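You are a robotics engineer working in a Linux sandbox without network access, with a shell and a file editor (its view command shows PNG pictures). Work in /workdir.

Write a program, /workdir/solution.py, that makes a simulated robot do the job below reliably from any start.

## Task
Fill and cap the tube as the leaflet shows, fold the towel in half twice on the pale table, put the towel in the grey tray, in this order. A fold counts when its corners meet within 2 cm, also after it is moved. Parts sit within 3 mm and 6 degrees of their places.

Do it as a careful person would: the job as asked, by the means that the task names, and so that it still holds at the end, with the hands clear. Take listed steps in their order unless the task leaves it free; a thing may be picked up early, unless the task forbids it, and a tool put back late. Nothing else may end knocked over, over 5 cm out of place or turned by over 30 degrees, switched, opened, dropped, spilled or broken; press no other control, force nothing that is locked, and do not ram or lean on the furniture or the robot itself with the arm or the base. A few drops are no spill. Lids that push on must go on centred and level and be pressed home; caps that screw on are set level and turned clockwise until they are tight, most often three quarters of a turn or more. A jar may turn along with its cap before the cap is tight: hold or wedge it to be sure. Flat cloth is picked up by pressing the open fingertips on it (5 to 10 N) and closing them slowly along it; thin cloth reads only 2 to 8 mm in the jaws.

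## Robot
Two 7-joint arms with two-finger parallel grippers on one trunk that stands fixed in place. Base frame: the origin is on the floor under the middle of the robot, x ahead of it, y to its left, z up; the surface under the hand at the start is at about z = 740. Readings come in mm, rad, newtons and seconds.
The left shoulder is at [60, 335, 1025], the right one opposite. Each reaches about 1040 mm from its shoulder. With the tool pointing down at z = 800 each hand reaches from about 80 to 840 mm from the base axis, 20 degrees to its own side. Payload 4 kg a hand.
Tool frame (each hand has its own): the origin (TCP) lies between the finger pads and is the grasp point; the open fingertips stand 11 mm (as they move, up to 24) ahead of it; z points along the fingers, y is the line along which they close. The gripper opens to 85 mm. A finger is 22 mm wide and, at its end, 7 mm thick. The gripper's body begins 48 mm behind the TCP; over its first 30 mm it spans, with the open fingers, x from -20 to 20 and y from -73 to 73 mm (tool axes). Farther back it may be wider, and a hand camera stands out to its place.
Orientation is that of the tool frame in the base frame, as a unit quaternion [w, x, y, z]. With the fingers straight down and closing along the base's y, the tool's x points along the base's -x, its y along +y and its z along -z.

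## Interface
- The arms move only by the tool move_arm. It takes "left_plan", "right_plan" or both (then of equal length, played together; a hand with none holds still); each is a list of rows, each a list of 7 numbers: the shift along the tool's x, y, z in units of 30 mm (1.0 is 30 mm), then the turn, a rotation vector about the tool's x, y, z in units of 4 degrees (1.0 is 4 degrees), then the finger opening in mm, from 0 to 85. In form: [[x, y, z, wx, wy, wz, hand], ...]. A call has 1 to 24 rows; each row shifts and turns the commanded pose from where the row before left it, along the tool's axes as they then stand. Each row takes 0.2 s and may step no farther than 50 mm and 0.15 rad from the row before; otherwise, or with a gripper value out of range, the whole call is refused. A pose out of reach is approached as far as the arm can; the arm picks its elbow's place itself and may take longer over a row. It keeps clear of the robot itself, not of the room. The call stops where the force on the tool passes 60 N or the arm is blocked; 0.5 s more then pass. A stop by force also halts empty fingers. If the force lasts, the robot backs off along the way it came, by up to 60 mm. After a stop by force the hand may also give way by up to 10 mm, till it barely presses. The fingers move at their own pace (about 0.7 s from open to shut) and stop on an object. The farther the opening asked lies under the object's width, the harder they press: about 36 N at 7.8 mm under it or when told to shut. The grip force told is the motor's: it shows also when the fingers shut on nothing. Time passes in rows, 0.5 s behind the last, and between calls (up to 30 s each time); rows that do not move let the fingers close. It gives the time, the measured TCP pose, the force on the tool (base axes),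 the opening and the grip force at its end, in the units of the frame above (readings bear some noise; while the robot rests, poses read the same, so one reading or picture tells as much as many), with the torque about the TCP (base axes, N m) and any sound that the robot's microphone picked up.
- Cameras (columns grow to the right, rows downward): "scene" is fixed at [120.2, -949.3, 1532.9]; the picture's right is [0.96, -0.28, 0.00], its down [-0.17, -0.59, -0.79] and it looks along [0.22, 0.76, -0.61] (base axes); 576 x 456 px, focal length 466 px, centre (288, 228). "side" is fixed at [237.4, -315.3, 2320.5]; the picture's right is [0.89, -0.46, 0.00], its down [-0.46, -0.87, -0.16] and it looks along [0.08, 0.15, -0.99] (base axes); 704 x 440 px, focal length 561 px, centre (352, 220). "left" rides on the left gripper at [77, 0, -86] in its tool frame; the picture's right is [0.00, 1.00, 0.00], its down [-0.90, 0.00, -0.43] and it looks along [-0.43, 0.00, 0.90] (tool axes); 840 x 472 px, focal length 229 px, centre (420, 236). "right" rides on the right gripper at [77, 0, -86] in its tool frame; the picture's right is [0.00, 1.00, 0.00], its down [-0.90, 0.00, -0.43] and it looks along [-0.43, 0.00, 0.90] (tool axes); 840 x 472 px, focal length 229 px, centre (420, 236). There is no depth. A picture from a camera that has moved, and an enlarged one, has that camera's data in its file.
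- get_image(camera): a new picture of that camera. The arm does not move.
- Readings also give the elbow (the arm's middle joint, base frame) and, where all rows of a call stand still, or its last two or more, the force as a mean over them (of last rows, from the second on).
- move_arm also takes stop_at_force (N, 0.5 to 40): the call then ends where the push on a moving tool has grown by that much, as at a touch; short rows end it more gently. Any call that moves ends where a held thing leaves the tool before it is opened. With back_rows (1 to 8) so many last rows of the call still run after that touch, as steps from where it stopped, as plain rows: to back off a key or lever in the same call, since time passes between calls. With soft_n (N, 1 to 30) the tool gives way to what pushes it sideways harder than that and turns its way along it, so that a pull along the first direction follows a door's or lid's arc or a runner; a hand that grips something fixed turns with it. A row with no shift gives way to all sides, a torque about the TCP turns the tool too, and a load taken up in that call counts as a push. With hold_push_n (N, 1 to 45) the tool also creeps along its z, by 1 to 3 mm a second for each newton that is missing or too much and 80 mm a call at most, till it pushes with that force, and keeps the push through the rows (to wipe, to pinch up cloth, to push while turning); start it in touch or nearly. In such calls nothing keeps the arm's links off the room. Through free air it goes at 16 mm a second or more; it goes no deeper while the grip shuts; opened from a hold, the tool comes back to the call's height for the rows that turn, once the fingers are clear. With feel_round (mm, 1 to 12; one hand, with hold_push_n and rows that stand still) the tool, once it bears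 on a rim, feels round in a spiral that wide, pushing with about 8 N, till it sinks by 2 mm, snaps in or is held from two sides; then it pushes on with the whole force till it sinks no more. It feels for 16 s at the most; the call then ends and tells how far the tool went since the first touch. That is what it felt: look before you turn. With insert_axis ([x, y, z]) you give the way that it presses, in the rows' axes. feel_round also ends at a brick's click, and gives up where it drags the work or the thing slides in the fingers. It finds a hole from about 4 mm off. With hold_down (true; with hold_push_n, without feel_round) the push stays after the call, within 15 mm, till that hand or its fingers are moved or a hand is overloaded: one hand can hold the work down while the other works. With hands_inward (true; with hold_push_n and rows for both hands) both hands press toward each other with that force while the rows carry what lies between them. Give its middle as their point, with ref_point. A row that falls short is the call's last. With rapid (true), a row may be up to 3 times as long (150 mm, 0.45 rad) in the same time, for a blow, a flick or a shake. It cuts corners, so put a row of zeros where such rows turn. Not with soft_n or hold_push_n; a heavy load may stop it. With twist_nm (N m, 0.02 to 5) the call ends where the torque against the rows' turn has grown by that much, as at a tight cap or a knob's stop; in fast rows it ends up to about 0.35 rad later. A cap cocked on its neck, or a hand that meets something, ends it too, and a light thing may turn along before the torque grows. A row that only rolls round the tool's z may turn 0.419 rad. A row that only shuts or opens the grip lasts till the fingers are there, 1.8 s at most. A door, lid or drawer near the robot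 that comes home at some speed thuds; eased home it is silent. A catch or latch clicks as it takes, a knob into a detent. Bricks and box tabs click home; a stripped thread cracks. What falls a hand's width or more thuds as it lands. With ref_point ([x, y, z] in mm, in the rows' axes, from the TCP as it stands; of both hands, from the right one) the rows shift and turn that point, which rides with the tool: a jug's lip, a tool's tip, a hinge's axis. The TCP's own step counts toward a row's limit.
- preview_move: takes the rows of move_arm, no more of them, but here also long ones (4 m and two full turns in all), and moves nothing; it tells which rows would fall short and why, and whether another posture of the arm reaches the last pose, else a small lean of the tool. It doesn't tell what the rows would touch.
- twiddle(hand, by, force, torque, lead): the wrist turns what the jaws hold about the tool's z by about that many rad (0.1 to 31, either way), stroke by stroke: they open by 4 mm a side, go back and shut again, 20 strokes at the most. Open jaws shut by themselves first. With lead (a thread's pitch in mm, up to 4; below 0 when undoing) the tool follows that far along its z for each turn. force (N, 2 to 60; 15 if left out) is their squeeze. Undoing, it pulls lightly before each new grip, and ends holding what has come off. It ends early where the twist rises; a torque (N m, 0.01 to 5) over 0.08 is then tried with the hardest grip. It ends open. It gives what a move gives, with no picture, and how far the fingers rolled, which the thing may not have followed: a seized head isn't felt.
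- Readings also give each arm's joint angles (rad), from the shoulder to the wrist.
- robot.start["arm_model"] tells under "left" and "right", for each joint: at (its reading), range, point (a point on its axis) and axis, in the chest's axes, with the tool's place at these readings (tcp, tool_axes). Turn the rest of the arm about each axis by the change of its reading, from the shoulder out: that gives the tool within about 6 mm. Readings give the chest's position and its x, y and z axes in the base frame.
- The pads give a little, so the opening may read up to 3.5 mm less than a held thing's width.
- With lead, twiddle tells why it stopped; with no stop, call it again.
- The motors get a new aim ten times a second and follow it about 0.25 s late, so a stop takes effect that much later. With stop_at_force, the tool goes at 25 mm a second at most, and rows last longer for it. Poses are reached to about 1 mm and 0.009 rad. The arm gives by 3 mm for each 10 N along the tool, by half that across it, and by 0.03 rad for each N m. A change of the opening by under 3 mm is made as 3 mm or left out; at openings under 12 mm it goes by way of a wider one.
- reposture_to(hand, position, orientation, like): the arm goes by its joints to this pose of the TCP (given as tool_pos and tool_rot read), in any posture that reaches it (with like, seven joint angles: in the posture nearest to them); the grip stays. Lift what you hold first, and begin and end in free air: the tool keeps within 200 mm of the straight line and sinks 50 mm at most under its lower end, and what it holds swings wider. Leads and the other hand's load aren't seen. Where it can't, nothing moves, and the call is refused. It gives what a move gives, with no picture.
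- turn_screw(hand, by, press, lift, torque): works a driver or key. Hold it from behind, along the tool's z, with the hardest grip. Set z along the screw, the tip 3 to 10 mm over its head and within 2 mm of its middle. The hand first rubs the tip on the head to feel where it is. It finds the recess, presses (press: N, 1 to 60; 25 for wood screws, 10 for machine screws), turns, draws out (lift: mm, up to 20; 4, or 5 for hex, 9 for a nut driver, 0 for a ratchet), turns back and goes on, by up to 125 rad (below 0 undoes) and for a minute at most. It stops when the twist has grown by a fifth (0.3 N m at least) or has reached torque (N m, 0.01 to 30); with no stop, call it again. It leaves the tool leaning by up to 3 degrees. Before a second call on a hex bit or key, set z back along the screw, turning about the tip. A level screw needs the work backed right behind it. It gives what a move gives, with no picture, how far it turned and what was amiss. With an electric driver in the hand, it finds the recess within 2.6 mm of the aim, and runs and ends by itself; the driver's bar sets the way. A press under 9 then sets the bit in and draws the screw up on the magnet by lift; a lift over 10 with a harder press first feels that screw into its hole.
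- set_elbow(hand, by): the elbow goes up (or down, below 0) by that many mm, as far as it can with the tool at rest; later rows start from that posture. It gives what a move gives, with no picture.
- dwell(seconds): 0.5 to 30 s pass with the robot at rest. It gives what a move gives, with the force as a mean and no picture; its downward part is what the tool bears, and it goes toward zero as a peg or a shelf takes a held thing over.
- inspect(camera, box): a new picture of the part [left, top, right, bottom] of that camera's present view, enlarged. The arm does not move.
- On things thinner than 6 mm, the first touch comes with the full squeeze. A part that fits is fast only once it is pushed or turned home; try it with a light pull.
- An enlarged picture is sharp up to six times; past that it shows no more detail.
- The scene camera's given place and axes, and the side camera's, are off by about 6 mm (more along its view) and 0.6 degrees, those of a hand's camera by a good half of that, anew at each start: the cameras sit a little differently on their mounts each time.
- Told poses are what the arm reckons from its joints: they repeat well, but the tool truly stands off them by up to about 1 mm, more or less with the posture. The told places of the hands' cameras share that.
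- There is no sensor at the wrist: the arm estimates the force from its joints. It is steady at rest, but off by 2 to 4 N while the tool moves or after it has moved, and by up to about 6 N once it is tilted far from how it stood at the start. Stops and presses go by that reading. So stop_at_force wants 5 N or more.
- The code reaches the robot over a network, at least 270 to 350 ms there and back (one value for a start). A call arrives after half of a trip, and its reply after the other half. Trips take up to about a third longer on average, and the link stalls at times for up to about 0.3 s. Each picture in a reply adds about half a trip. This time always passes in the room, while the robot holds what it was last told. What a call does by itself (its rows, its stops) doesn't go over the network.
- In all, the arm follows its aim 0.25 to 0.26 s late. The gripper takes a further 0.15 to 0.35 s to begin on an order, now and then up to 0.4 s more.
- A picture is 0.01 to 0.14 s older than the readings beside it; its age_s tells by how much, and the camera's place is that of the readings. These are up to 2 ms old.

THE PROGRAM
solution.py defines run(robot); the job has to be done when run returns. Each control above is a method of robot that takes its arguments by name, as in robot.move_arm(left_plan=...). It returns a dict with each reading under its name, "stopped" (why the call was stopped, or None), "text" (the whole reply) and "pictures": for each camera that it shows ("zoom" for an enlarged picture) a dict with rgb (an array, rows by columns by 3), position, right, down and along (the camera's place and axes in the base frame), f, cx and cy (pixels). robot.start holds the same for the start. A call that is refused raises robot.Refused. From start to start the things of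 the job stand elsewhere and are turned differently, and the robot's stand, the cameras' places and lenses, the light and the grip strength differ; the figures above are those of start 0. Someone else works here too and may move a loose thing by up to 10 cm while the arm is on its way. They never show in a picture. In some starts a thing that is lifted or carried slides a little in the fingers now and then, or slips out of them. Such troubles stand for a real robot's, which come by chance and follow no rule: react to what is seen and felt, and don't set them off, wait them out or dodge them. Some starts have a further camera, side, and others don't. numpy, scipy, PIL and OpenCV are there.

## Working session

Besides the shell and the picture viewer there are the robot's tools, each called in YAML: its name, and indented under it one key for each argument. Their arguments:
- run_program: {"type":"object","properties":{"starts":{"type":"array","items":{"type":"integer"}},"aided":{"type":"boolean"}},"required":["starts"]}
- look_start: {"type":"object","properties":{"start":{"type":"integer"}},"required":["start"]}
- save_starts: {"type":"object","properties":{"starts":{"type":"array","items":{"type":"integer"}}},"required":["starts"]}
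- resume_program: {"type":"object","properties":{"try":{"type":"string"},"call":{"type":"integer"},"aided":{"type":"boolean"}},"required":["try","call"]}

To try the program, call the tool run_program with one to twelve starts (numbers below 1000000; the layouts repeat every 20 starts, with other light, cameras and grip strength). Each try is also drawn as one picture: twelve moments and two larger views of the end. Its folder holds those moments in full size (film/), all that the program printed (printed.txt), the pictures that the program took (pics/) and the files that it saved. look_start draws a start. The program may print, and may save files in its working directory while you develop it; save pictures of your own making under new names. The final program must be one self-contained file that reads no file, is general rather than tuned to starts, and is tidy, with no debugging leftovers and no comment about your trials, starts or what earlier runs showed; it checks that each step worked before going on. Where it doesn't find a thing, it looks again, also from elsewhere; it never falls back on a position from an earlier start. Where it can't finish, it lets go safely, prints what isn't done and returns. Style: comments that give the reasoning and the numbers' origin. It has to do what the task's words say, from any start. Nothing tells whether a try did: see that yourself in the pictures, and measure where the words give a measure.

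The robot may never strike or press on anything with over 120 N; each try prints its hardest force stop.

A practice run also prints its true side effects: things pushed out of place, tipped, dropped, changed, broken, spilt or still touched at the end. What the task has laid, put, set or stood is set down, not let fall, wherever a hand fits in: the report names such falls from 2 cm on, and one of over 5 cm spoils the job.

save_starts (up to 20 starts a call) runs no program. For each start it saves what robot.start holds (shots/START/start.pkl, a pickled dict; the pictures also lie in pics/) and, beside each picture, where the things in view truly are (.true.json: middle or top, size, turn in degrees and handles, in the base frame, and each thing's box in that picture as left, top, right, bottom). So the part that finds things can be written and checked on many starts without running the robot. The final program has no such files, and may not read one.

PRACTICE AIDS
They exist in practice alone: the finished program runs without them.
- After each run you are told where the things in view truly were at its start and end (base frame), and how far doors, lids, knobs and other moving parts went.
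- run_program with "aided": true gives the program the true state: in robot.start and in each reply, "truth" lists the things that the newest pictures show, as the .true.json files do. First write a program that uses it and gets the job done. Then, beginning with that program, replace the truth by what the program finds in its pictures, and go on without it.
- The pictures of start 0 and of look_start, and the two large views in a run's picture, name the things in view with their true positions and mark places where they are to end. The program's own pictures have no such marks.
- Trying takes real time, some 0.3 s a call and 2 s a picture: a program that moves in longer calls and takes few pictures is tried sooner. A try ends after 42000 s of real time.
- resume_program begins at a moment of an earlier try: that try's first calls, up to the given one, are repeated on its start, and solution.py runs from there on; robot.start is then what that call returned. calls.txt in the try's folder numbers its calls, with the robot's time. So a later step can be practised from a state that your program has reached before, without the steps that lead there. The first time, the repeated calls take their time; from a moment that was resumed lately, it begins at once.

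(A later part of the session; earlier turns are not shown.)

```bash
cd /workdir && cat src/e_tube.py
```

```text
# ---------------------------------------------------------------- filling and capping the tube

CAMERA = np.array([77.0, 0, -86])  # in the tool's axes
NEST = 26.5  # how much higher each shuttle sits than the one under it
FLOOR = 3.5  # the thickness of the tube's floor


class TubeJob:
    """The left hand's part of the work."""

    def __init__(self, arms):
        self.arms, self.board, self.tube = arms, None, None
        self.shuttles, self.cap = [], None  # as last seen standing or lying about
        self.count = 0  # of the shuttles in the tube
        self.height_known = False

    # -- looking

    def hover(self, spot, z, yaw, lean=(0, 0)):
        """Takes the camera over a spot, with the TCP at height z, and looks."""
        pose = Pose(at(spot, z), yaw, lean)
        pose = pose.but(by=-(pose.axes @ CAMERA)[:2])
        while strain("left", pose) > 0.5 and pose.p[0] < 450:
            pose = pose.but(by=(10, 0))
        here = self.arms.pose("left")
        self.arms.go("left", [here.but(z=max(here.p[2], min(z, 985))), pose])
        self.arms.raise_elbow("left")
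        return self.arms.look("left")

    def lookouts(self):
        """Places over and around the board to look from, each with the wrist's yaw."""
        return [(self.board.centre + np.array(offset) @ self.board.axes, yaw) for offset, yaw in
                (((-10, 0), 10), ((60, -70), 100), ((100, -20), 190), ((150, 90), 200), ((0, 110), 240), ((30, -160), 120))]

    def survey(self):
        """Looks with the wrist turned three ways, which also shows how the camera sits."""
        self.board = find_board(self.arms.look("left")) or find_board(self.hover((400, 230), 1120, 10))
        if self.board is None:
            raise Failed("the board with the tube was not found")
        views = [self.hover(spot, 1020, yaw) for spot, yaw in self.lookouts()[:3]]
        self.arms.mount["left"] = camera_mount(views)
        note('mount', self.arms.mount["left"])
        self.board = next(filter(None, map(find_board, views[::-1])), self.board)
        self.tube = find_tube(views)[0]
        self.locate_tube(190)
        views[2].remount(self.arms.mount["left"])
        self.shuttles, self.cap = self.standing(views[2]), find_cap(views[2])

    def standing(self, view):
        found = [s.fitted([view]) for s in find_shuttles(view) if length((s.foot - self.tube.foot)[:2]) > 55]
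        return [s for s in found if s.shares[0] > 0.3 and s.tilt < 30]

    def loose_shuttles(self, view):
        """From afar a standing shuttle may pass for a fallen one, so those are asked for last."""
        return self.standing(view) or find_fallen(view, [self.tube], self.board)

    def measure_shuttle(self, view, expected):
        """The shuttle at or near the expected one, from close by; None if there is none."""
        def off(shuttle):
            return length((shuttle.foot + shuttle.top - expected.foot - expected.top)[:2]) / 2

        standing = self.standing(view)
        for guess in sorted((s for s in standing if off(s) < 130), key=off):
            if off(guess) > 40 and expected.tilt > 45:
                break
            shuttle = guess.fitted([self.arms.enlarge("left", view, [guess.foot, guess.top], 45)], 1.5)
            note('shuttle', shuttle)
            if shuttle.seen > 0.5:
                return shuttle
            standing.remove(guess)
        fallen = [s for s in find_fallen(view, standing + [self.tube], self.board) if off(s) < 130]
        note('fallen', *fallen)
        return min(fallen, key=off, default=None)

    def look_for(self, find):
        """Goes from one lookout to the next till find(view) gives something."""
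        lookouts = self.lookouts()
        for spot, yaw in lookouts[2:] + lookouts[1::-1]:
            found = find(self.hover(spot, 1020, yaw))
            if found:
                return found
        return None

    def measure_tube(self, view, guess):
        """Measures the tube near a guess and counts what is in it. False unless the rim shows."""
        close = self.arms.enlarge("left", view, [guess.top, guess.foot], 55)
        tube = guess.fitted([close]) if guess.tilt > 5 else guess
        if tube.tilt < 5:
            # Upright, it stands on the board as long as its middle is over it.
            ground = BOARD if self.board.distance(tube.top) < 0 else TABLE
            tube = Tube(at(tube.top, ground)).fitted([close], 1.5 if self.height_known else 8, 0.01)
            if not self.height_known and tube.shares[0] > 0.6:
                # The rim's size tells the camera's height, which turning the wrist hardly shows.
                self.arms.mount["left"][:3] += (ground - tube.foot[2]) * UP @ close.axes
                self.height_known = True
                note('dz', ground - tube.foot[2])
            tube.foot[2] = ground
        note('tube', tube)
        if tube.shares[0] < 0.45:
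            return False
        self.tube = tube
        # The top shuttle looks a tenth larger with each one under it.
        tops = [Shuttle(self.seat(n), tube.axis).fitted([close], 1.5, 3).shares for n in range(4)]
        scores = [1.7] + [2 * skirt + cork for skirt, cork in tops]
        self.count = int(np.argmax(scores))
        note('count', self.count, np.array(scores))
        return True

    def seat(self, under):
        """Where the foot of a shuttle sits in the tube, with so many under it."""
        return self.tube.foot + (FLOOR + NEST * under) * self.tube.axis

    def locate_tube(self, yaw, lean=(0, 0), z=1000):
        """Measures the tube from right above, where its rim shows best. If it is not where it
        was, goes where the picture suggests, then round about."""
        last = self.tube.top[:2]
        for spot in [last] + [last + 80 * toward(a) for a in (180, 90, 270, 0)]:
            view = self.hover(spot, z, yaw, lean)
            if spot is last and self.measure_tube(view, self.tube):
                return
            guess, score = find_tube([view])
            note('search', guess, score)
            if score > 0.62:
                view = self.hover(guess.top, z, yaw, lean)
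                guess, score = find_tube([view])
                if score > 0.62 and self.measure_tube(view, guess):
                    return
        raise Failed("the tube was not found")

    # -- taking

    def clearance(self, pose, taking):
        """Between the hand and the parts, each taken for a cylinder, but for the one at `taking`."""
        def from_part(part):
            points = pose.to_base(HAND_SHAPE) - part.foot
            along = points @ part.axis
            beside = np.linalg.norm(points - along[:, None] * part.axis, axis=1) - part.RADIUS
            return np.max([beside, along - part.HEIGHT - (0 if part is self.tube else 15), -along], axis=0).min()

        parts = [self.tube] + [p for p in self.shuttles + [self.cap] if p and length(p.top - taking) > 35]
        return min(map(from_part, parts))

    def easiest(self, poses):
        """The best of these poses to take something by, and its cost."""
        def cost(pose):
            return (strain("left", pose) + strain("left", pose.but(by=(0, 0, 100))) + length(pose.lean) / 15
                    + max(0, 15 - self.clearance(pose, pose.p)) / 2 + abs(pose.yaw - 150) / 60)

        return min(poses, key=cost)

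    def from_above(self, point, axis, yaws, leans):
        """The hand leans only about its closing line, so that the pads stay flat on the thing
        and do not twist it."""
        return self.easiest([Pose.of(point, swing(UP, axis) @ Pose(point, yaw).axes @ turn([0, lean, 0]), yaw)
                             for yaw in yaws for lean in leans])

    def over(self, grasp, opening, lowest=0):
        """Brings the open hand 75 mm above a grasp, by way of the height that clears the tube."""
        self.arms.opening["left"] = opening
        here = self.arms.pose("left")
        high = self.tube.top[2] + 50
        if length((here.p - grasp.p)[:2]) > 25 or abs(here.yaw - grasp.yaw) > 10:
            self.arms.go("left", [here.but(z=max(high, here.p[2])), grasp.but(z=high)])
            self.arms.raise_elbow("left")
        self.arms.go("left", grasp.but(z=max(grasp.p[2] + 75, lowest)))
        return self.arms.look("left")

    def across_cork(self, shuttle, yaw, lean=0):
        """The grasp of a fallen shuttle, the fingers leaning toward its skirt. Their tips pass
        the middle of the cork by 7 mm, or as far as the ground lets them."""
        pose = Pose(shuttle.top - 2 * shuttle.axis, yaw, -lean * unit(shuttle.axis[:2]))
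        past = min(8, (Shuttle.TOP_RADIUS - 1.5 - 11 * np.sin(np.radians(lean))) / np.cos(np.radians(lean)))
        return pose.but(by=(past - finger_reach(25)) * pose.axes[:, 2])

    def shuttle_grasp(self, shuttle, yaws):
        if shuttle.tilt < 45:
            # With the TCP about level with the cork's crown, the pads lie on its straight side.
            # The last shuttle is held higher, so that the hand can bring it down to its seat.
            point = shuttle.top + (14 if self.count == 3 else 10) * shuttle.axis
            return self.from_above(point, shuttle.axis, yaws, np.arange(-25, 26, 5))
        yaw = heading(shuttle.axis) % 180
        return self.easiest([self.across_cork(shuttle, y) for y in (yaw, yaw + 180) if 5 < y < 300 and min(abs(y - np.array(yaws))) < 45])

    def approach(self, shuttle):
        """Looks at a shuttle from above its grasp till it is found where it was expected.
        Returns the shuttle and the grasp, or None twice."""
        for _ in range(4):
            grasp = self.shuttle_grasp(shuttle, np.arange(15, 271, 15))
            expected, shuttle = shuttle, self.measure_shuttle(self.over(grasp, 55, 890), shuttle)
            if shuttle is None:
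                break
            if length(shuttle.top - expected.top) < 15 and angle_between(shuttle.axis, expected.axis) < 20:
                return shuttle, self.shuttle_grasp(shuttle, [grasp.yaw])
        return None, None

    def take_cork(self, shuttle, grasp):
        """Returns the shuttle in the tool's axes; raises Dropped if it isn't between the pads."""
        note('grasp', grasp.p, grasp.yaw, grasp.lean, self.clearance(grasp, shuttle.top), strain('left', grasp))
        self.arms.opening["left"] = 55 if shuttle.tilt < 45 else 45
        self.arms.go("left", grasp.but(by=(0, 0, 35)), 25)
        self.arms.move({"left": grasp}, 10, stop_at_force=10)
        if self.arms.pose("left").p[2] < grasp.p[2] + 4:
            self.arms.fingers(["left"], [17])
        if not 20.5 < self.arms.width("left") < 29:
            raise Dropped()
        grasp = self.arms.pose("left")
        return HeldShuttle(grasp.to_tool(shuttle.foot), shuttle.axis @ grasp.axes)

    def set_down(self, pose, opening):
        """Lowers what is held to a pose, or till it touches, lets go and rises."""
        self.arms.go("left", pose.but(by=(0, 0, 15)), 25)
        self.arms.move({"left": pose}, 4, stop_at_force=6)
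        self.arms.fingers(["left"], [opening])
        self.arms.go("left", self.arms.pose("left").but(by=(0, 0, 70)), 20)

    def righting(self, foot, way):
        """For a shuttle that lies with its skirt toward the heading `way`: the grasp, and the
        pose that stands it on foot. The hand has to swing by the 105 degrees that the shuttle
        lies from upright. Turning the wrist round in between keeps it on the robot's right of
        the shuttle both times, away from the wall."""
        lying = Shuttle(at(foot[:2] + 35 * toward(way), foot[2] + 30.6), at(-69.3 * toward(way), -18))
        grasp = self.across_cork(lying, way + 180, 40)
        stand = Pose(foot, way, 65 * toward(way))
        return lying, grasp, stand.but(by=-stand.axes @ grasp.to_tool(lying.foot))

    def stand_shuttle(self, shuttle, grasp):
        """Lays a fallen shuttle where there is room for a leaning hand, and stands it up there."""
        if self.clearance(grasp, shuttle.top) < 5 and length((shuttle.top - self.tube.foot)[:2]) < 160:
            self.move_tube(self.free_spot(self.tube.foot, Tube.RADIUS, shuttle))
            return

        def room(place):
            lying, *poses = self.righting(*place)
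            crowd = [length((p.foot - place[0])[:2]) - 110 for p in self.shuttles + [self.cap, self.tube] if p]
            return min(30, *crowd, *(self.clearance(pose, shuttle.top) - 20 * strain("left", pose) for pose in poses)) - abs(place[1] - 80) / 10

        spots = [at(self.board.centre + np.array([a, b]) @ self.board.axes, BOARD) for a in range(-90, 91, 20) for b in (-40, 0, 40)]
        foot, way = max(((spot, way) for spot in spots for way in (50, 65, 80, 95, 110)), key=room)
        lying = self.righting(foot, way)[0]
        note('righting', foot, way, room((foot, way)))
        held = self.take_cork(shuttle, grasp)
        down = self.across_cork(lying, way if held.foot[0] < 0 else way + 180)
        high = self.tube.top[2] + 70
        self.arms.go("left", [grasp.but(z=high), down.but(z=high)], 35)
        self.set_down(down.but(by=(0, 0, 2)), 45)
        shuttle = self.measure_shuttle(self.over(self.across_cork(lying, way + 180), 55, 890), lying)
        if shuttle is None or angle_between(shuttle.axis, lying.axis) > 25 or length(shuttle.top - lying.top) > 25:
            return
        grasp = self.across_cork(shuttle, heading(shuttle.axis) % 360, 40)
        self.arms.go("left", grasp.but(z=890))
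        held = self.take_cork(shuttle, grasp)
        stand = self.righting(foot, way)[2]
        self.arms.go("left", [grasp.but(z=890), grasp.but(z=high, lean=(0, 0)), stand.but(z=high + 40, lean=(0, 0)), stand.but(z=high)], 35)
        self.set_down(self.placing(held, foot + 2 * UP), 45)
        note('stood')
        self.arms.go("left", [stand.but(z=high), stand.but(z=high + 40, lean=(0, 0))])

    def in_hand(self, held):
        """Measures a held part anew, as things may slide in the fingers. Returns it and the
        enlarged picture."""
        pose, view = self.arms.pose("left"), self.arms.look("left")
        part = type(held)(pose.to_base(held.foot), pose.axes @ held.axis)
        close = self.arms.enlarge("left", view, [part.foot, part.top], 55)
        tries = (type(held)(part.foot - slid * UP, part.axis).fitted([close]) for slid in (0, 8))
        part = max(tries, key=lambda p: p.shares.sum())
        note('inhand', part)
        if self.arms.width("left") < self.arms.opening["left"] + 3:
            raise Dropped()
        return type(held)(pose.to_tool(part.foot), part.axis @ pose.axes) if part.shares[0] > 0.3 else held, close

    def placing(self, held, foot, axis=UP):
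        """The pose, nearest to the present one, that has the held part's foot and axis there."""
        here = self.arms.pose("left")
        axes = swing(here.axes @ held.axis, axis) @ here.axes
        return Pose.of(foot - axes @ held.foot, axes, here.yaw)

    def carry_to_tube(self, held, gap):
        """Carries a part to `gap` above the rim. Returns it as it is then held."""
        here = self.arms.pose("left")
        upright = self.placing(held, at(here.to_base(held.foot), self.tube.top[2] + 35))
        # The way bends away from the shoulder once the part is above the shuttles.
        out = upright.but(p=[max(upright.p[0], min(380, self.tube.top[0] - 130))])
        self.arms.go("left", [here.but(by=(0, 0, 20)), upright.but(by=(0, 0, -90)), out], 35)
        for _ in range(3):
            self.locate_tube(upright.yaw, upright.lean, upright.p[2])
            held = self.in_hand(held)[0]
            self.arms.settle("left", self.placing(held, self.tube.top + 25 * self.tube.axis, self.tube.axis))
            self.arms.settle("left", self.placing(held, self.tube.top + gap * self.tube.axis, self.tube.axis))
            # Part and rim side by side in one picture share the camera's errors.
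            held, close = self.in_hand(held)
            tube = self.tube.fitted([close], 1, 0.01)
            note('rim', tube)
            if tube.shares[0] > 0.2:
                self.tube = tube if tube.shares[0] > 0.6 else self.tube
                return held
        raise Failed("the tube was not found under the hand")

    def insert_shuttle(self, held):
        """Lowers the shuttle on the tube's axis till it sits on the others, or as deep as the
        hand fits: its knuckles meet the rim when the TCP is 13 mm under it."""
        axis = self.tube.axis
        pose = self.placing(held, self.seat(self.count), axis)
        pose = pose.but(by=axis * max(0, (self.tube.top - pose.p) @ axis - 10))
        self.arms.go("left", pose.but(by=axis * ((self.arms.pose("left").p - pose.p) @ axis)))
        self.arms.go("left", pose.but(by=12 * axis), 20)
        self.arms.settle("left", pose)
        note('release', pose.p, self.arms.pose("left").p)
        self.arms.fingers(["left"], [33])
        self.arms.go("left", pose.but(by=60 * axis), 25)

    def fill(self):
        for _ in range(12):
            if not self.shuttles:
                self.locate_tube(np.clip(self.arms.yaw["left"], 100, 200))
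                if self.count == 4:
                    return
                self.shuttles = self.look_for(self.loose_shuttles)
                if not self.shuttles:
                    break
            # The standing ones go first, which makes room for the fallen.
            shuttle = min(self.shuttles, key=lambda s: (s.tilt > 45, length(s.foot - self.tube.foot)))
            self.shuttles.remove(shuttle)
            try:
                shuttle, grasp = self.approach(shuttle)
                if shuttle and shuttle.tilt < 45:
                    held = self.take_cork(shuttle, grasp)
                    if DROP: devdrop(self)
                    self.insert_shuttle(self.carry_to_tube(held, 6))
                    self.count += 1
                    note('inserted', self.count)
                    continue
                if shuttle:
                    self.stand_shuttle(shuttle, grasp)
            except Dropped:
                note('LOST', self.arms.now['stopped'])
                self.withdraw()
            self.shuttles = []
        raise Failed("not all four shuttles are in the tube")

    def withdraw(self, opening=55):
        self.arms.fingers(["left"], [opening])
        here = self.arms.pose("left")
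        self.arms.go("left", [here.but(z=max(here.p[2], 1000)), here.but(z=max(here.p[2], 1000), lean=(0, 0))])

    def free_spot(self, near, radius, shunned=None):
        """The nearest place where a round thing stands level and clear of the other parts."""
        spots = near[:2] + np.mgrid[-200:201:4, -200:201:4].reshape(2, -1).T
        edge = self.board.distance(spots)
        cost = np.linalg.norm(spots - near[:2], axis=1) + 200 * (edge > 0) + 3 * np.maximum(0, 420 - spots[:, 0])
        cost[abs(edge) < radius + 6] = np.inf
        for other in self.shuttles + [self.cap, shunned]:
            if other:
                gap = 75 if other is shunned else 25
                cost += 9 * np.maximum(0, radius + other.RADIUS + gap - np.linalg.norm(spots - (other.foot + other.top)[:2] / 2, axis=1))
        return at(spots[cost.argmin()], BOARD if edge[cost.argmin()] < 0 else TABLE)

    def move_tube(self, spot):
        """Takes the tube by its rim and stands it on a spot."""
        self.arms.opening["left"] = 85
        self.locate_tube(150)
        tube = self.tube
        # The pads close along any lean, so they set the tube straight in the hand.
        yaw = (heading(tube.axis) - 90 - 100) % 180 + 100 if tube.tilt > 5 else 150
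        grasp = Pose.of(tube.top - 12 * tube.axis, swing(UP, tube.axis) @ Pose(tube.top, yaw).axes, yaw)
        self.arms.settle("left", grasp.but(by=45 * tube.axis))
        if self.arms.move({"left": grasp}, 10, stop_at_force=6) and self.arms.fingers(["left"], [72]) and self.arms.width("left") > 73:
            note('tube gripped')
            grasp = self.arms.pose("left")
            held = Tube(grasp.to_tool(tube.foot), tube.axis @ grasp.axes)
            lift = 20 if length(spot - tube.foot) < 80 else 95  # a long way leads over the shuttles
            self.arms.move({"left": [grasp.but(by=(0, 0, lift)), self.placing(held, spot + lift * UP)]}, 15)
            self.tube = Tube(spot)
            self.set_down(self.placing(held, spot - 3 * UP), 85)
        else:
            self.withdraw(85)
        self.locate_tube(yaw)

    def stand_tube(self):
        """A tube that leans off the board's edge could not take the cap's push."""
        for _ in range(3):
            if self.tube.tilt < 5:
                return
            self.move_tube(self.free_spot(self.tube.foot, Tube.RADIUS))
        raise Failed("the tube does not stand upright")

    def take_cap(self):
        """Takes the cap by its handle; returns it in the tool's axes, or None."""
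        view = self.hover(self.cap.foot + [40, 0, 0], 980, 150)
        for _ in range(4):
            cap = self.cap = find_cap(view)
            if cap is None:
                return None
            close = self.arms.enlarge("left", view, [cap.foot], 55)
            edge = self.board.distance(cap.foot)
            # It can only lean where it overhangs the board's edge.
            cap = cap.fitted([close], 2) if -5 < edge < Cap.RADIUS else Cap(at(cap.foot, BOARD if edge < 0 else TABLE)).fitted([close], 1, 0.01)
            bar = cap.bar_heading(close)
            note('cap', cap, bar, edge)
            # The fingertips come to 3 mm above the disc.
            grasp = self.from_above(cap.top + 28 * cap.axis, cap.axis, [y for y in (bar - 180, bar, bar + 180) if 10 < y < 290], [-10, 0, 10])
            if length(self.arms.pose("left").p - grasp.p) < 85:
                break
            view = self.over(grasp, 40)
        else:
            return None
        note('grasp', grasp.p, grasp.yaw, grasp.lean, self.clearance(grasp, grasp.p), strain('left', grasp))
        self.arms.go("left", grasp.but(by=(0, 0, 25)), 20)
        self.arms.move({"left": grasp}, 10, stop_at_force=10)
        self.arms.fingers(["left"], [0])
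        grasp = self.arms.pose("left")
        return Cap(grasp.to_tool(cap.foot), cap.axis @ grasp.axes) if 6 < self.arms.width("left") < 14 else None

    def hook_cap(self, held):
        """Set down flat, the cap jams on the rim unless it is true to a millimetre. So one edge
        goes down outside the rim first, is drawn in against it, and the rest swings level."""
        rim = self.tube.top
        level = self.placing(held, rim)
        side = unit(level.axes[:, 1] * [1, 1, 0])
        hook = rim + Tube.RADIUS * side

        def tilted(angle, out, up):
            tilt = turn(angle * np.cross(UP, side))
            return Pose.of(hook + tilt @ (level.p - hook) + out * side + up * UP, tilt @ level.axes, level.yaw)

        self.arms.settle("left", tilted(7, 4, 5))
        self.arms.go("left", [tilted(7, 4, -3), tilted(7, -1.5, -3.5), tilted(3.5, -1.5, -3.5), tilted(0, -1, -3.5), tilted(0, 0, -4)], 2)
        note('levelled')

    def press_cap(self, held):
        """Pushes harder and harder till the cap clicks; more would only drag the tube about.
        Returns whether it clicked, and how far its edge then was under the rim."""
        clicked = False
        for force in (10, 18, 26, 35, 45):
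            self.arms.fingers(["left"], [0] * 4, hold_push_n=force)
            sunk = self.tube.top[2] - self.arms.pose("left").to_base(held.foot)[2]
            clicked = "snap" in self.arms.now["text"]
            note('push', force, clicked, sunk)
            if clicked or not 2 < sunk < 18:
                break
        self.arms.fingers(["left"], [0] * 4, hold_push_n=2)
        note('eased')
        return clicked, sunk

    def put_cap_on(self):
        for _ in range(5):
            self.cap = self.cap or self.look_for(find_cap)
            if self.cap is None:
                break
            try:
                held = self.take_cap()
                if held and self.seat_cap(held):
                    return
            except Dropped:
                pass
            note('LOST', self.arms.now['stopped'])
            self.withdraw()
            self.cap = None
        raise Failed("the cap is not on the tube")

    def seat_cap(self, held):
        for _ in range(3):
            held = self.carry_to_tube(held, 25)
            self.hook_cap(held)
            clicked, sunk = self.press_cap(held)
            if not clicked and 2 < sunk < 18:
                # Cocked in the mouth, it levels itself when the fingers let go.
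                self.arms.fingers(["left"], [25])
                self.arms.fingers(["left"], [0])
                clicked, sunk = self.press_cap(held)
            if clicked:
                self.arms.fingers(["left"], [30])
                note('open')
                self.arms.go("left", self.arms.pose("left").but(by=(0, 0, 60)), 20)
                return True
            self.arms.go("left", self.placing(held, at(self.arms.pose("left").to_base(held.foot), self.tube.top[2] + 30)), 10)
        raise Failed("the cap did not click home")

    def run(self):
        self.survey()
        self.stand_tube()
        self.fill()
        self.stand_tube()
        self.put_cap_on()
        self.hover(self.tube.top, 1030, self.arms.yaw['left'])
        note('end')


def devdrop(self):
    global DROP
    DROP -= 1
    if DROP: return
    here = self.arms.pose("left")
    self.arms.go("left", [here.but(by=(0, 0, 30)), here.but(by=(0, 0, 130), lean=(12, 9))])
    self.arms.fingers(["left"], [50])
    raise Dropped()


def job(robot):
    global DROP
    arms = Arms(robot)
    DROP = int(robot.start['left_tool_pos'][0] * 10) % 4
    note('drop', DROP)
    arms.go("right", Pose([400, -400, 1080], -10))
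    TubeJob(arms).run()
```

```bash
cd /workdir && cat src/c_parts.py src/zdev.py dev/cloth0.py dev/e4.py dev/tv.py dev/mont.py
```

```text
# ---------------------------------------------------------------- tube, shuttles and cap

BOARD = TABLE + 8  # the top of the board that the parts stand on
PARTS_LOW, PARTS_HIGH = np.array([150, -120]), np.array([800, 640])  # where parts are looked for


class Part:
    """A round thing, given by the middle of its foot and its axis. Parts that stand half off
    the board lean by up to 15 degrees. Sizes were measured in enlarged pictures."""

    def __init__(self, foot, axis=UP):
        self.foot, self.axis, self.seen = np.array(foot, float), unit(axis), 0.0

    @property
    def top(self):
        return self.foot + self.HEIGHT * self.axis

    @property
    def tilt(self):
        return angle_between(self.axis, UP)

    def outline(self, view, margin=0):
        """The pixels that the part covers in a picture."""
        rings = [Ring(view, None, centre, self.axis, radius + margin).points
                 for centre, radius in ((self.foot, self.RADIUS), (self.top, self.TOP_RADIUS))]
        hull = cv2.convexHull(np.int32(np.clip(view.pixels(np.vstack(rings)), -3000, 3000)))
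        return cv2.fillConvexPoly(np.zeros(view.rgb.shape[:2], np.uint8), hull, 1) > 0

    def fitted(self, views, height_spread=4.0, tilt_spread=8.0):
        """This part, shifted and tilted till its rings lie on the edges in the views."""
        def part(figures):
            return type(self)(self.foot + figures[:3], turn([*figures[3:], 0]) @ self.axis)

        from_above = [angle_between(view.eye - self.top, self.axis) < 8 for view in views]
        figures, shares = fit_rings(
            lambda f: [ring for view, whole in zip(views, from_above)
                       for ring in part(f).rings(view, 180 if whole else 100)],
            np.zeros(5), [10, 10, height_spread, tilt_spread, tilt_spread])
        result = part(figures)
        result.shares = shares.reshape(len(views), -1).mean(axis=0)
        result.seen = result.shares.min()
        return result


class Shuttle(Part):
    HEIGHT, RADIUS, TOP_RADIUS = 71.8, 31.7, 12.6  # the top is the middle of the cork's dome

    def rings(self, view, arc):
        return [Ring(view, "yellow", self.foot, self.axis, self.RADIUS, view.eye - self.foot, arc),
                Ring(view, "blue", self.top, view.eye - self.top, self.TOP_RADIUS, self.axis, arc)]


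class HeldShuttle(Shuttle):
    """Between the pads the cork is hidden and dark; the lower edge of its band still shows."""

    def rings(self, view, arc):
        side = view.eye - self.foot
        return [Ring(view, "yellow", self.foot, self.axis, self.RADIUS, side, arc),
                Ring(view, "green", self.foot + 58.8 * self.axis, self.axis, 13.3, side, 55)]


class Tube(Part):
    HEIGHT, RADIUS, TOP_RADIUS = 179.0, 37.5, 37.5

    def rings(self, view, arc):
        side = view.eye - self.foot
        return [Ring(view, "clear", self.top, self.axis, self.RADIUS, side, arc),
                Ring(view, "clear", self.foot + 2 * self.axis, self.axis, self.RADIUS, side, arc)]


class Cap(Part):
    HEIGHT, RADIUS, TOP_RADIUS = 9.0, 41.0, 41.0  # of the disc; the handle on it is 10 mm thick and ends at 27 mm

    def rings(self, view, arc):
        side = view.eye - self.foot
        off_axis = length(np.cross(side, self.axis))
        # The outline is the upper edge, but for the stretch where the camera sees the side.
        wall = np.degrees(np.arccos(self.RADIUS / max(off_axis, self.RADIUS + 0.1)))
        return [Ring(view, "blue", self.top, self.axis, self.RADIUS, -side, 180 - wall),
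                Ring(view, "blue", self.foot if wall > 10 else self.top, self.axis, self.RADIUS, side, max(wall, 10))]

    def bar_heading(self, view):
        """The way that the handle runs: most of the shading near the middle changes across it."""
        low = np.round(self.top[:2]) - 22
        patch = view.plan(view.logs[..., 2], self.top[2] + 14, low, low + 45)
        gx, gy = np.nan_to_num(np.gradient(cv2.GaussianBlur(patch, (0, 0), 0.8)))
        middle = np.hypot(*np.ogrid[-22:23, -22:23]) < 14
        return np.degrees(np.angle(((gx + 1j * gy)[middle] ** 2).sum())) / 2 + 90


def votes(view, channel, z, radius, faint):
    return ring_votes(view.plan(getattr(view, channel), z, PARTS_LOW, PARTS_HIGH), radius, faint)


def best_near(response, spot, radius, least=0):
    """The highest cell of a map of the parts' area within radius of a spot."""
    x, y = np.ogrid[PARTS_LOW[0]:PARTS_HIGH[0], PARTS_LOW[1]:PARTS_HIGH[1]]
    distance = np.hypot(x - spot[0], y - spot[1])
    near = np.where((least <= distance) & (distance <= radius), response, -np.inf)
    return PARTS_LOW + np.unravel_index(near.argmax(), near.shape)


def find_shuttles(view):
    """Yellow discs at the height of the board, each with a cork above it."""
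    skirts = votes(view, "yellow", BOARD, Shuttle.RADIUS, 0.08)
    corks = votes(view, "blue", BOARD + Shuttle.HEIGHT, Shuttle.TOP_RADIUS, 0.03)
    found = []
    for cell in np.argwhere((skirts == ndimage.maximum_filter(skirts, 61)) & (skirts > 0.4)):
        foot = at(PARTS_LOW + cell, BOARD)
        found.append(Shuttle(foot, at(best_near(corks, foot, 22) - foot[:2], Shuttle.HEIGHT)))
    return found


def find_fallen(view, known, board):
    """Shuttles that lie on their sides: yellow that no known part accounts for, with a cork
    about 50 mm from its middle."""
    yellow, cork_like = view.is_yellow.copy(), view.blue.copy()
    for part in known:
        yellow[part.outline(view, 5)] = False
        if isinstance(part, Shuttle):
            cork_like[part.outline(view, 3)] = np.nan
    skirts = view.plan(np.float32(yellow), TABLE + 30, PARTS_LOW, PARTS_HIGH, 0) > 0.5
    skirts = ndimage.binary_opening(ndimage.binary_closing(skirts, iterations=4), iterations=4)
    corks = ring_votes(view.plan(cork_like, TABLE + 16, PARTS_LOW, PARTS_HIGH), Shuttle.TOP_RADIUS, 0.03)
    found = []
    for cells in patches(skirts, PARTS_LOW):
        middle = cells.mean(axis=0)
        cork = best_near(corks, middle, 70, 35)
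        if len(cells) > 900 and corks[tuple(cork - PARTS_LOW)] > 0.35:
            under_cork, under_skirt = (BOARD if board.distance(p) < 0 else TABLE for p in (cork, middle + (middle - cork) / 2))
            top = view.on_level(view.pixels(at(cork, TABLE + 16)), under_cork + Shuttle.TOP_RADIUS)
            way = unit((top - view.on_level(view.pixels(at(middle, TABLE + 30)), under_skirt + 27))[:2])
            foot = at(top[:2] - 69.3 * way, under_skirt + 30.6)  # on the skirt's edge and the cork
            found.append(Shuttle(foot, top - foot))
    return found


def is_cap(view):
    """The cells of the map that lie well inside a patch of the cap's strong blue."""
    blue = np.minimum(view.blue - np.median(view.blue) - 0.4, view.logs[..., 2] - view.logs[..., 1] - 0.05)
    return ndimage.uniform_filter((view.plan(blue, BOARD + Cap.HEIGHT, PARTS_LOW, PARTS_HIGH, 0) > 0) * 1.0, 41) > 0.8


def find_cap(view):
    """The large blue disc at the height of the board, or None."""
    disc = votes(view, "blue", BOARD + Cap.HEIGHT, Cap.RADIUS, 0.1) * is_cap(view)
    return Cap(at(best_near(disc, PARTS_LOW, np.inf), BOARD)) if disc.max() > 0.35 else None


def find_tube(views):
    """Clear plastic greys the wood behind it, most along the rim and at the floor. Returns the
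    likeliest tube and its score: things that are no tube reach 0.7 at the most."""
    scores = []
    for view in views:
        feet = votes(view, "blue", BOARD + 2, Tube.RADIUS - 1, 0.03)
        feet[is_cap(view)] = 0
        rims = line_votes(view.plan(view.blue, BOARD + Tube.HEIGHT - 2, PARTS_LOW, PARTS_HIGH), Tube.RADIUS - 1.2, 0.015)
        # The floor lies under the rim, or up to 40 mm aside if the tube leans.
        scores.append((rims + np.maximum(ndimage.maximum_filter(feet, 9), ndimage.maximum_filter(feet, 81) - 0.1) / 2, feet))
    score, feet = max(scores, key=lambda pair: pair[0].max())
    rim = best_near(score, PARTS_LOW, np.inf)
    foot = best_near(feet, rim, 45)
    foot = foot if feet[tuple(foot - PARTS_LOW)] > 0.4 else rim
    return Tube(at(foot, BOARD), at(rim - foot, Tube.HEIGHT)), score.max()


def camera_mount(views):
    """How the hand's camera truly sits: the correction that makes views taken with the wrist
    turned different ways agree on where the shuttles' skirts and corks are."""
    sightings = [(view, part) for view in views
                 for part in (s.fitted([view], 0.1) for s in find_shuttles(view)) if part.seen > 0.6]
    if not sightings:
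        return np.zeros(6)
    feet = np.array([part.foot for _, part in sightings])
    same = np.linalg.norm(feet[:, None] - feet, axis=2) < 30
    marks = [(view, view.pixels([part.foot, part.top]), np.array([[part.foot[2]], [part.top[2]]]))
             for view, part in sightings]
    spread = np.array([3, 3, 5, 0.4, 0.4, 0.4])  # the stated error of a hand's camera

    def misfit(mount):
        for view in views:
            view.remount(mount)
        spots = np.array([view.on_level(pixels, z)[:, :2].ravel() for view, pixels, z in marks])
        means = same @ spots / same.sum(axis=1)[:, None]
        return np.concatenate([(spots - means).ravel() / 0.7, mount / spread])

    mount = least_squares(misfit, np.zeros(6), loss="soft_l1").x
    misfit(mount)
    return mount


class Box:
    """A rectangle on the table, its first side the long one."""

    def __init__(self, points):
        centre, size, angle = cv2.minAreaRect(np.float32(points))
        along = toward(angle if size[0] > size[1] else angle + 90)
        along = along if along[0] > 0 else -along
        self.centre, self.half = np.array(centre), np.array([max(size), min(size)]) / 2
        self.axes = np.array([along, [-along[1], along[0]]])

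    @property
    def corners(self):
        return self.centre + self.half * [[1, 1], [1, -1], [-1, -1], [-1, 1]] @ self.axes

    def distance(self, points):
        """From the outline; below 0 inside."""
        out = abs((np.asarray(points)[..., :2] - self.centre) @ self.axes.T) - self.half
        return np.linalg.norm(np.maximum(out, 0), axis=-1) + np.minimum(out.max(axis=-1), 0)


def patches(mask, low):
    """The cells of each connected patch of a map, the largest patch first."""
    labels, count = ndimage.label(mask)
    sizes = np.bincount(labels.ravel())[1:]
    return [np.argwhere(labels == i + 1) + low for i in np.argsort(-sizes)[:6]]


def find_board(view):
    """Wood that is browner than the pale table, in a patch of about 310 by 190 mm, or None."""
    red, green, blue = np.moveaxis(view.plan(view.logs, BOARD, PARTS_LOW, PARTS_HIGH), -1, 0)
    warmth = red - green - np.nanmedian(red - green)
    brown = (warmth > 0.09) & (warmth < 0.45) & (green - blue > 0.15)
    brown = ndimage.binary_closing(ndimage.binary_opening(brown, iterations=2), iterations=3)
    boxes = (Box(cells) for cells in patches(brown, PARTS_LOW))
    return next((box for box in boxes if abs(box.half - [155, 95]).max() < 15), None)


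# ================= dev wrapper
import pickle, traceback, time
class Rec:
    def __init__(s, robot):
        s.r=robot; s.start=robot.start; s.log=[]; s.n=0; s.last=robot.start; s.truth=robot.start.get('truth',[]); s.Refused=robot.Refused; s.f=open('log.txt','w'); s.t0=time.time()
    def __getattr__(s,name):
        def call(**kw):
            r=getattr(s.r,name)(**kw); s.n+=1
            if 'time_s' in r: s.last=r
            s.truth=r.get('truth',s.truth)
            s.log.append((name,kw,{k:v for k,v in r.items() if k!='pictures'}))
            for cam,p in (r.get('pictures') or {}).items():
                nm='%03d_%s'%(s.n,cam if cam!='zoom' else kw['camera']+'z'); cv2.imwrite(nm+'.png',p['rgb'][...,::-1])
                pickle.dump(dict({k:v for k,v in p.items() if k!='rgb'},truth=s.truth,state={k:v for k,v in s.last.items() if k not in('pictures','truth','text')}),open(nm+'.pkl','wb'))
            extra=[l for l in r.get('text','').split('\n') if l and not l.startswith(('left_','right_','chest','time_s','left joints','right joints'))] if name in('move_arm','reposture_to','set_elbow') else []
            if extra: print('   #%d'%s.n,' / '.join(e[:170] for e in extra),file=s.f,flush=True)
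            return r
        return call
def fmt(a):
    if isinstance(a,Part):
        nm,h={'Shuttle':('practice shuttle',42.5),'HeldShuttle':('practice shuttle',42.5),'Tube':('clear tube',89.5),'Cap':('pull cap',13.5)}[type(a).__name__]
        c=a.foot+h*a.axis; T=[t for t in REC.truth if t['name']==nm]; o='%s t%.1f'%(c.round(1),a.tilt)+(' seen%s'%a.shares.round(1) if hasattr(a,'shares') else '')
        if T:
            t=min(T,key=lambda t:length(c-t['centre'])); o+=' ERR %s t%d'%((c-t['centre']).round(1),t['tilt'])
        return o
    if isinstance(a,(np.ndarray,float)): return str(np.round(a,1))
    if isinstance(a,str) and 'time_s' in a: return ''
    return str(a)
def note(*a):
    try: _note(*a)
    except Exception as e: print('noteerr',repr(e),a,file=REC.f,flush=True)
def _note(*a):
    L=REC.last; o='#%d t%.0f '%(REC.n,L['time_s'])+' '.join(map(fmt,a))
    if a[0] in('inserted','end','touch','felt','hooked','drawn','levelled','push','eased','open','LOST','tube down','tube gripped'):
        T=[t for t in REC.truth if t['name']=='clear tube']
        o+=' tcp%s F%s w%s'%(L['left_tool_pos'],L['left_force'],L['left_grip_width'])
        if T:
            c=np.array(T[0]['centre']); o+=' tube%s t%d'%(c.astype(int),T[0]['tilt'])
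            o+=''.join(' %s%s t%d'%(t['name'][:2],(np.array(t['centre'])-[c[0],c[1],0]).astype(int),t['tilt']) for t in REC.truth if t['name'] in(('practice shuttle','pull cap') if a[0] in('inserted','end','LOST') else ('pull cap',)) and (a[0]=='LOST' or length((t['centre']-c)[:2])<30))
    print(o,file=REC.f,flush=True)
def run(robot):
    global REC
    REC=Rec(robot)
    try: job(REC)
    except Exception as e:
        print('EXC',repr(e)); traceback.print_exc(file=REC.f)
    finally: pickle.dump(REC.log,open('log.pkl','wb')); REC.f.flush()
def project(p,P):
    d=np.asarray(P,float)-p['position']; z=d@p['along']
    return np.stack([p['cx']+p['f']*(d@p['right'])/z,p['cy']+p['f']*(d@p['down'])/z],-1)
BOX=(150,750,-700,250)
def top(p,z=745,box=BOX):
    X,Y=np.meshgrid(np.arange(box[0],box[1]),np.arange(box[2],box[3]),indexing='ij'); P=np.stack([X,Y,np.full(X.shape,z)],-1)
    uv=project(p,P).astype(np.float32)-0.5
    uv[((P-p['position'])@p['along'])<1]=-9
    return cv2.remap(p['rgb'],uv[...,0],uv[...,1],cv2.INTER_LINEAR)
def teal(rgb):
    f=cv2.GaussianBlur(rgb,(0,0),0.8).astype(np.float32)+4; r,g,b=f[...,0],f[...,1],f[...,2]
    return (g>1.12*r)&(b>0.95*r)&(b<1.15*g)&(g>22)
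def outline(p,z=746):
    m=cv2.morphologyEx(teal(top(p,z)).astype(np.uint8),cv2.MORPH_CLOSE,np.ones((5,5),np.uint8))
    cs,_=cv2.findContours(m,cv2.RETR_EXTERNAL,cv2.CHAIN_APPROX_NONE)
    c=max(cs,key=cv2.contourArea)[:,0,::-1]+np.array([BOX[0],BOX[2]],float)
    if cv2.contourArea(c.astype(np.float32),True)<0: c=c[::-1]
    from scipy.ndimage import gaussian_filter1d
    c=gaussian_filter1d(c,1.5,axis=0,mode='wrap')
    c=np.vstack([c,c[:1]]); s=np.r_[0,np.cumsum(np.linalg.norm(np.diff(c,axis=0),axis=1))]
    t=np.arange(0,s[-1],1.); return np.column_stack([np.interp(t,s,c[:,0]),np.interp(t,s,c[:,1])])
def angles(c,k):
    a=np.roll(c,-k,0)-c; b=np.roll(c,k,0)-c
    ang=np.degrees(np.arctan2(a[:,0]*b[:,1]-a[:,1]*b[:,0],(a*b).sum(1)))%360
    u=a/np.linalg.norm(a,axis=1)[:,None]+b/np.linalg.norm(b,axis=1)[:,None]
    return ang,u/(np.linalg.norm(u,axis=1)[:,None]+1e-9)
def tips(c):
    from scipy.ndimage import minimum_filter1d
    a1,_=angles(c,15); a2,u=angles(c,40); a3,_=angles(c,80)
    a=(a1+a2)/2
    I=np.where((a==minimum_filter1d(a,41,mode='wrap'))&(a<135))[0]
    return [dict(i=i,p=c[i],u=u[i],a=(a1[i],a2[i],a3[i])) for i in I]
def tip_near(pic,xy):
    return min(tips(outline(pic)),key=lambda t:np.linalg.norm(t['p']-xy[:2]))
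def tiplen(w): return 24-57*(0.9956-np.sqrt(1-(w/114-0.094)**2))
VAR={'A':dict(op=80,inset=25,push=6,along=0),'B':dict(op=65,inset=35,push=6,along=0),'C':dict(op=65,inset=25,push=3,along=0),'D':dict(op=60,inset=15,push=6,along=1),'E':dict(op=80,inset=35,push=4,along=0),'F':dict(op=45,inset=25,push=6,along=0)}
def take(b,want,v,near={'left':70,'right':-70}):
    """want: {hand: (xy, u)}; pinches those tips, retrying; returns True if all hold"""
    todo=dict(want)
    for att in range(4):
        V=VAR[v]; op=V['op']
        def spot(h,xy,u): return Pose([*(xy+u*(V['inset']+5*att)),0],yaw_for(h,heading(u)+(0 if V['along'] else 90),near[h]))
        S={h:spot(h,*todo[h]) for h in todo}
        b.move(**{h:[p.but(z=max(850,min(b.pose(h).p[2],1000))),p.but(z=850)] for h,p in S.items()},grip={h:op for h in S})
        for h in todo:
            t=tip_near(b.pic(h,'hover'),todo[h][0]); C=b.corners(); k=np.argmin(np.linalg.norm(C[:,:2]-t['p'],axis=1))
            b.say('   tip',h,t['p'].round(),np.round(t['a']),'true c%d'%k,C[k],'moved',np.linalg.norm(t['p']-todo[h][0]).round())
            if np.linalg.norm(t['p']-todo[h][0])<40: todo[h]=(t['p'],t['u'])
        S={h:spot(h,*todo[h]) for h in todo}
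        z=740+tiplen(op)
        b.move(**{h:[p.but(z=z+35),p.but(z=z+12),p.but(z=z+3)] for h,p in S.items()},step=30)
        t0=b.last['time_s']
        b.fingers(list(S),[op]+[g for g in (68,54,36,18) if g<op-8]+[0],hold_push_n=V['push'])
        w0={h:(b.last[h+'_grip_width'],b.last[h+'_gripper_force'],b.last[h+'_tool_pos'][2]) for h in S}; dt=b.last['time_s']-t0
        for h in S: b.pic(h,'pinched')
        for i in range(3):
            if b.move(**{h:p.but(z=830) for h,p in S.items()},step=25): break
        C=b.corners()
        for h in S:
            k=np.argmin(np.linalg.norm(C[:,:2]-todo[h][0],axis=1)); ok=b.last[h+'_grip_width']>1.2
            b.say('   PINCH',v,h,'OK' if ok else 'FAIL','dt %.1f'%dt,w0[h],'->',b.last[h+'_grip_width'],b.last[h+'_gripper_force'],'corner-tcp',(C[k]-b.pose(h).p).round())
            if ok: del todo[h]
        if not todo: return True
    return False
def let_go(b,hands,op=50):
    b.fingers(hands,[op])
    for i in range(2):
        if b.move(**{h:b.pose(h).but(by=[0,0,90]) for h in hands},step=30): break
def both(b,W,**kw):
    return b.move(left=[w[0] for w in W],right=[w[1] for w in W],**kw)
def run(robot):
    b=B(robot)
    try: go(b)
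    finally: b.end()
def go(b):
    m=np.array(b.thing('towel')[0]['centre'])
    v={338:'A',412:'B',477:'C',472:'D',370:'E',452:'A',463:'B',429:'E'}[int(m[0])]
    tab=b.thing('pale table')[0]['top']; x0=tab[0]-415
    tube=b.thing('clear tube')[0]['centre']; yb=min(b.thing('shuttle board')[0]['centre'][1]-105,tube[1]-45)
    yt=b.thing('grey tray')[0]['top'][1]+110
    ym=(yb+yt)/2; xm=390; b.say('variant',v,'yb',yb,'yt',yt)
    PARK=Pose([380,260,1090],40)
    b.move(left=PARK,right=Pose([m[0]+60,m[1],1030],-5))
    T=tips(outline(b.pic('right','heap'),750)); t=min(T,key=lambda t:t['a'][1]+t['a'][2])
    b.say([(t['p'].round(),np.round(t['a'])) for t in T])
    if not take(b,{'right':(t['p'],t['u'])},v): return
    P=b.pose('right')
    if not b.move(right=[P.but(z=950),Pose([xm,ym+40,1290],-70,(25,10))]): return
    b.rep('hang'); b.pic('scene','hang')
    if not b.move(right=[Pose([xm,ym+30,1240],-70,(15,10)),Pose([xm,ym-100,1100],-70,(0,10)),Pose([xm,ym-350,1020],-70,(0,10))],step=40): return
    b.move(left=Pose([xm+70,ym+60,1030],10)); b.rep('tail')
    T=tips(outline(b.pic('left','tail'))); t=max(T,key=lambda t:t['p'][1])
    if not take(b,{'left':(t['p'],t['u'])},v): return
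    L=b.pose('left'); R=b.pose('right')
    def pair(x,z,d,y=ym): return Pose([x,y+d/2,z],80),Pose([x,y-d/2,z],-80)
    if not both(b,[(L.but(z=950),R.but(by=[0,30,10])),pair(500,1060,430),pair(500,1060,465)],step=40): return
    b.rep('diag'); b.say(b.last['left_force'],b.last['right_force']); b.pic('scene','diag')
    both(b,[pair(520,1020,465),pair(440,900,455),pair(310,810,440),pair(300,785,420)],step=30); b.rep('laid')
    let_go(b,HANDS)
    b.move(left=[b.pose('left').but(z=1030),PARK],right=[b.pose('right').but(z=1000),Pose([470,ym,1080],-5)]); b.rep('free')
    T=tips(outline(b.pic('right','laid'))); C=b.corners()
    def near(k): t=min(T,key=lambda t:np.linalg.norm(t['p']-C[k,:2])); b.say('c',k,np.linalg.norm(t['p']-C[k,:2]).round(),np.round(t['a'])); return t['p'],t['u']
    N=[near(k) for k in range(4)]
    err=[np.linalg.norm(N[k][0]-C[k,:2]) for k in range(4)]
    i,j=(2,3) if max(err[2:])<max(max(err[:2]),20) else (1,0)
    if C[i,1]<C[j,1]: i,j=j,i
    b.move(right=Pose([330,ym-200,950],-70))
    if not take(b,{'left':N[i],'right':N[j]},v): return
    L=b.pose('left'); R=b.pose('right')
    def pair(x,z,d,lean=0): return Pose([x,ym+d/2,z],10,(lean,0)),Pose([x,ym-d/2,z],-10,(lean,0))
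    if not both(b,[(L.but(z=1000),R.but(z=1000)),pair(330,1230,235,10)],step=40): return
    b.rep('edge'); b.pic('scene','edge'); b.pic('left','edge')
    both(b,[pair(260,1200,235),pair(350,1050,235),pair(560,900,235)],step=35); b.rep('half')
    b.pic('scene','half'); b.pic('left','half'); b.pic('right','half')
import sys,glob,pickle,json
exec(open('/workdir/src/a_geom.py').read()+open('/workdir/src/b_view.py').read()+open('/workdir/src/c_parts.py').read())
def load(f):
    f=f.replace('.png','').replace('.pkl','')
    p=pickle.load(open(f+'.pkl','rb')); p['rgb']=cv2.imread(f+'.png')[...,::-1].copy(); return p
def draw(view,rings,k=2):
    im=cv2.resize(view.rgb,None,fx=k,fy=k,interpolation=cv2.INTER_CUBIC)
    for r in rings:
        if r.view is view:
            for u in view.pixels(r.points)*k: cv2.circle(im,(int(u[0]),int(u[1])),1,(255,0,255),-1)
    return im
import sys
from PIL import Image, ImageDraw
# usage: mont.py out cols scale files...
out,cols,scale=sys.argv[1],int(sys.argv[2]),float(sys.argv[3]); fs=sys.argv[4:]
ims=[]
for f in fs:
    rot=f.endswith('@'); f=f.rstrip('@')
    im=Image.open(f).convert('RGB')
    if rot: im=im.rotate(180)
    im=im.resize((int(im.width*scale),int(im.height*scale)),Image.LANCZOS)
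    ImageDraw.Draw(im).text((4,4),'/'.join(f.split('/')[-3:]).replace('/pics','').replace('.png',''),fill=(255,0,255),font_size=13); ims.append(im)
w=max(i.width for i in ims);h=max(i.height for i in ims)
M=Image.new('RGB',(w*cols,h*((len(ims)+cols-1)//cols)))
for j,im in enumerate(ims): M.paste(im,((j%cols)*w,(j//cols)*h))
M.save(out)
```

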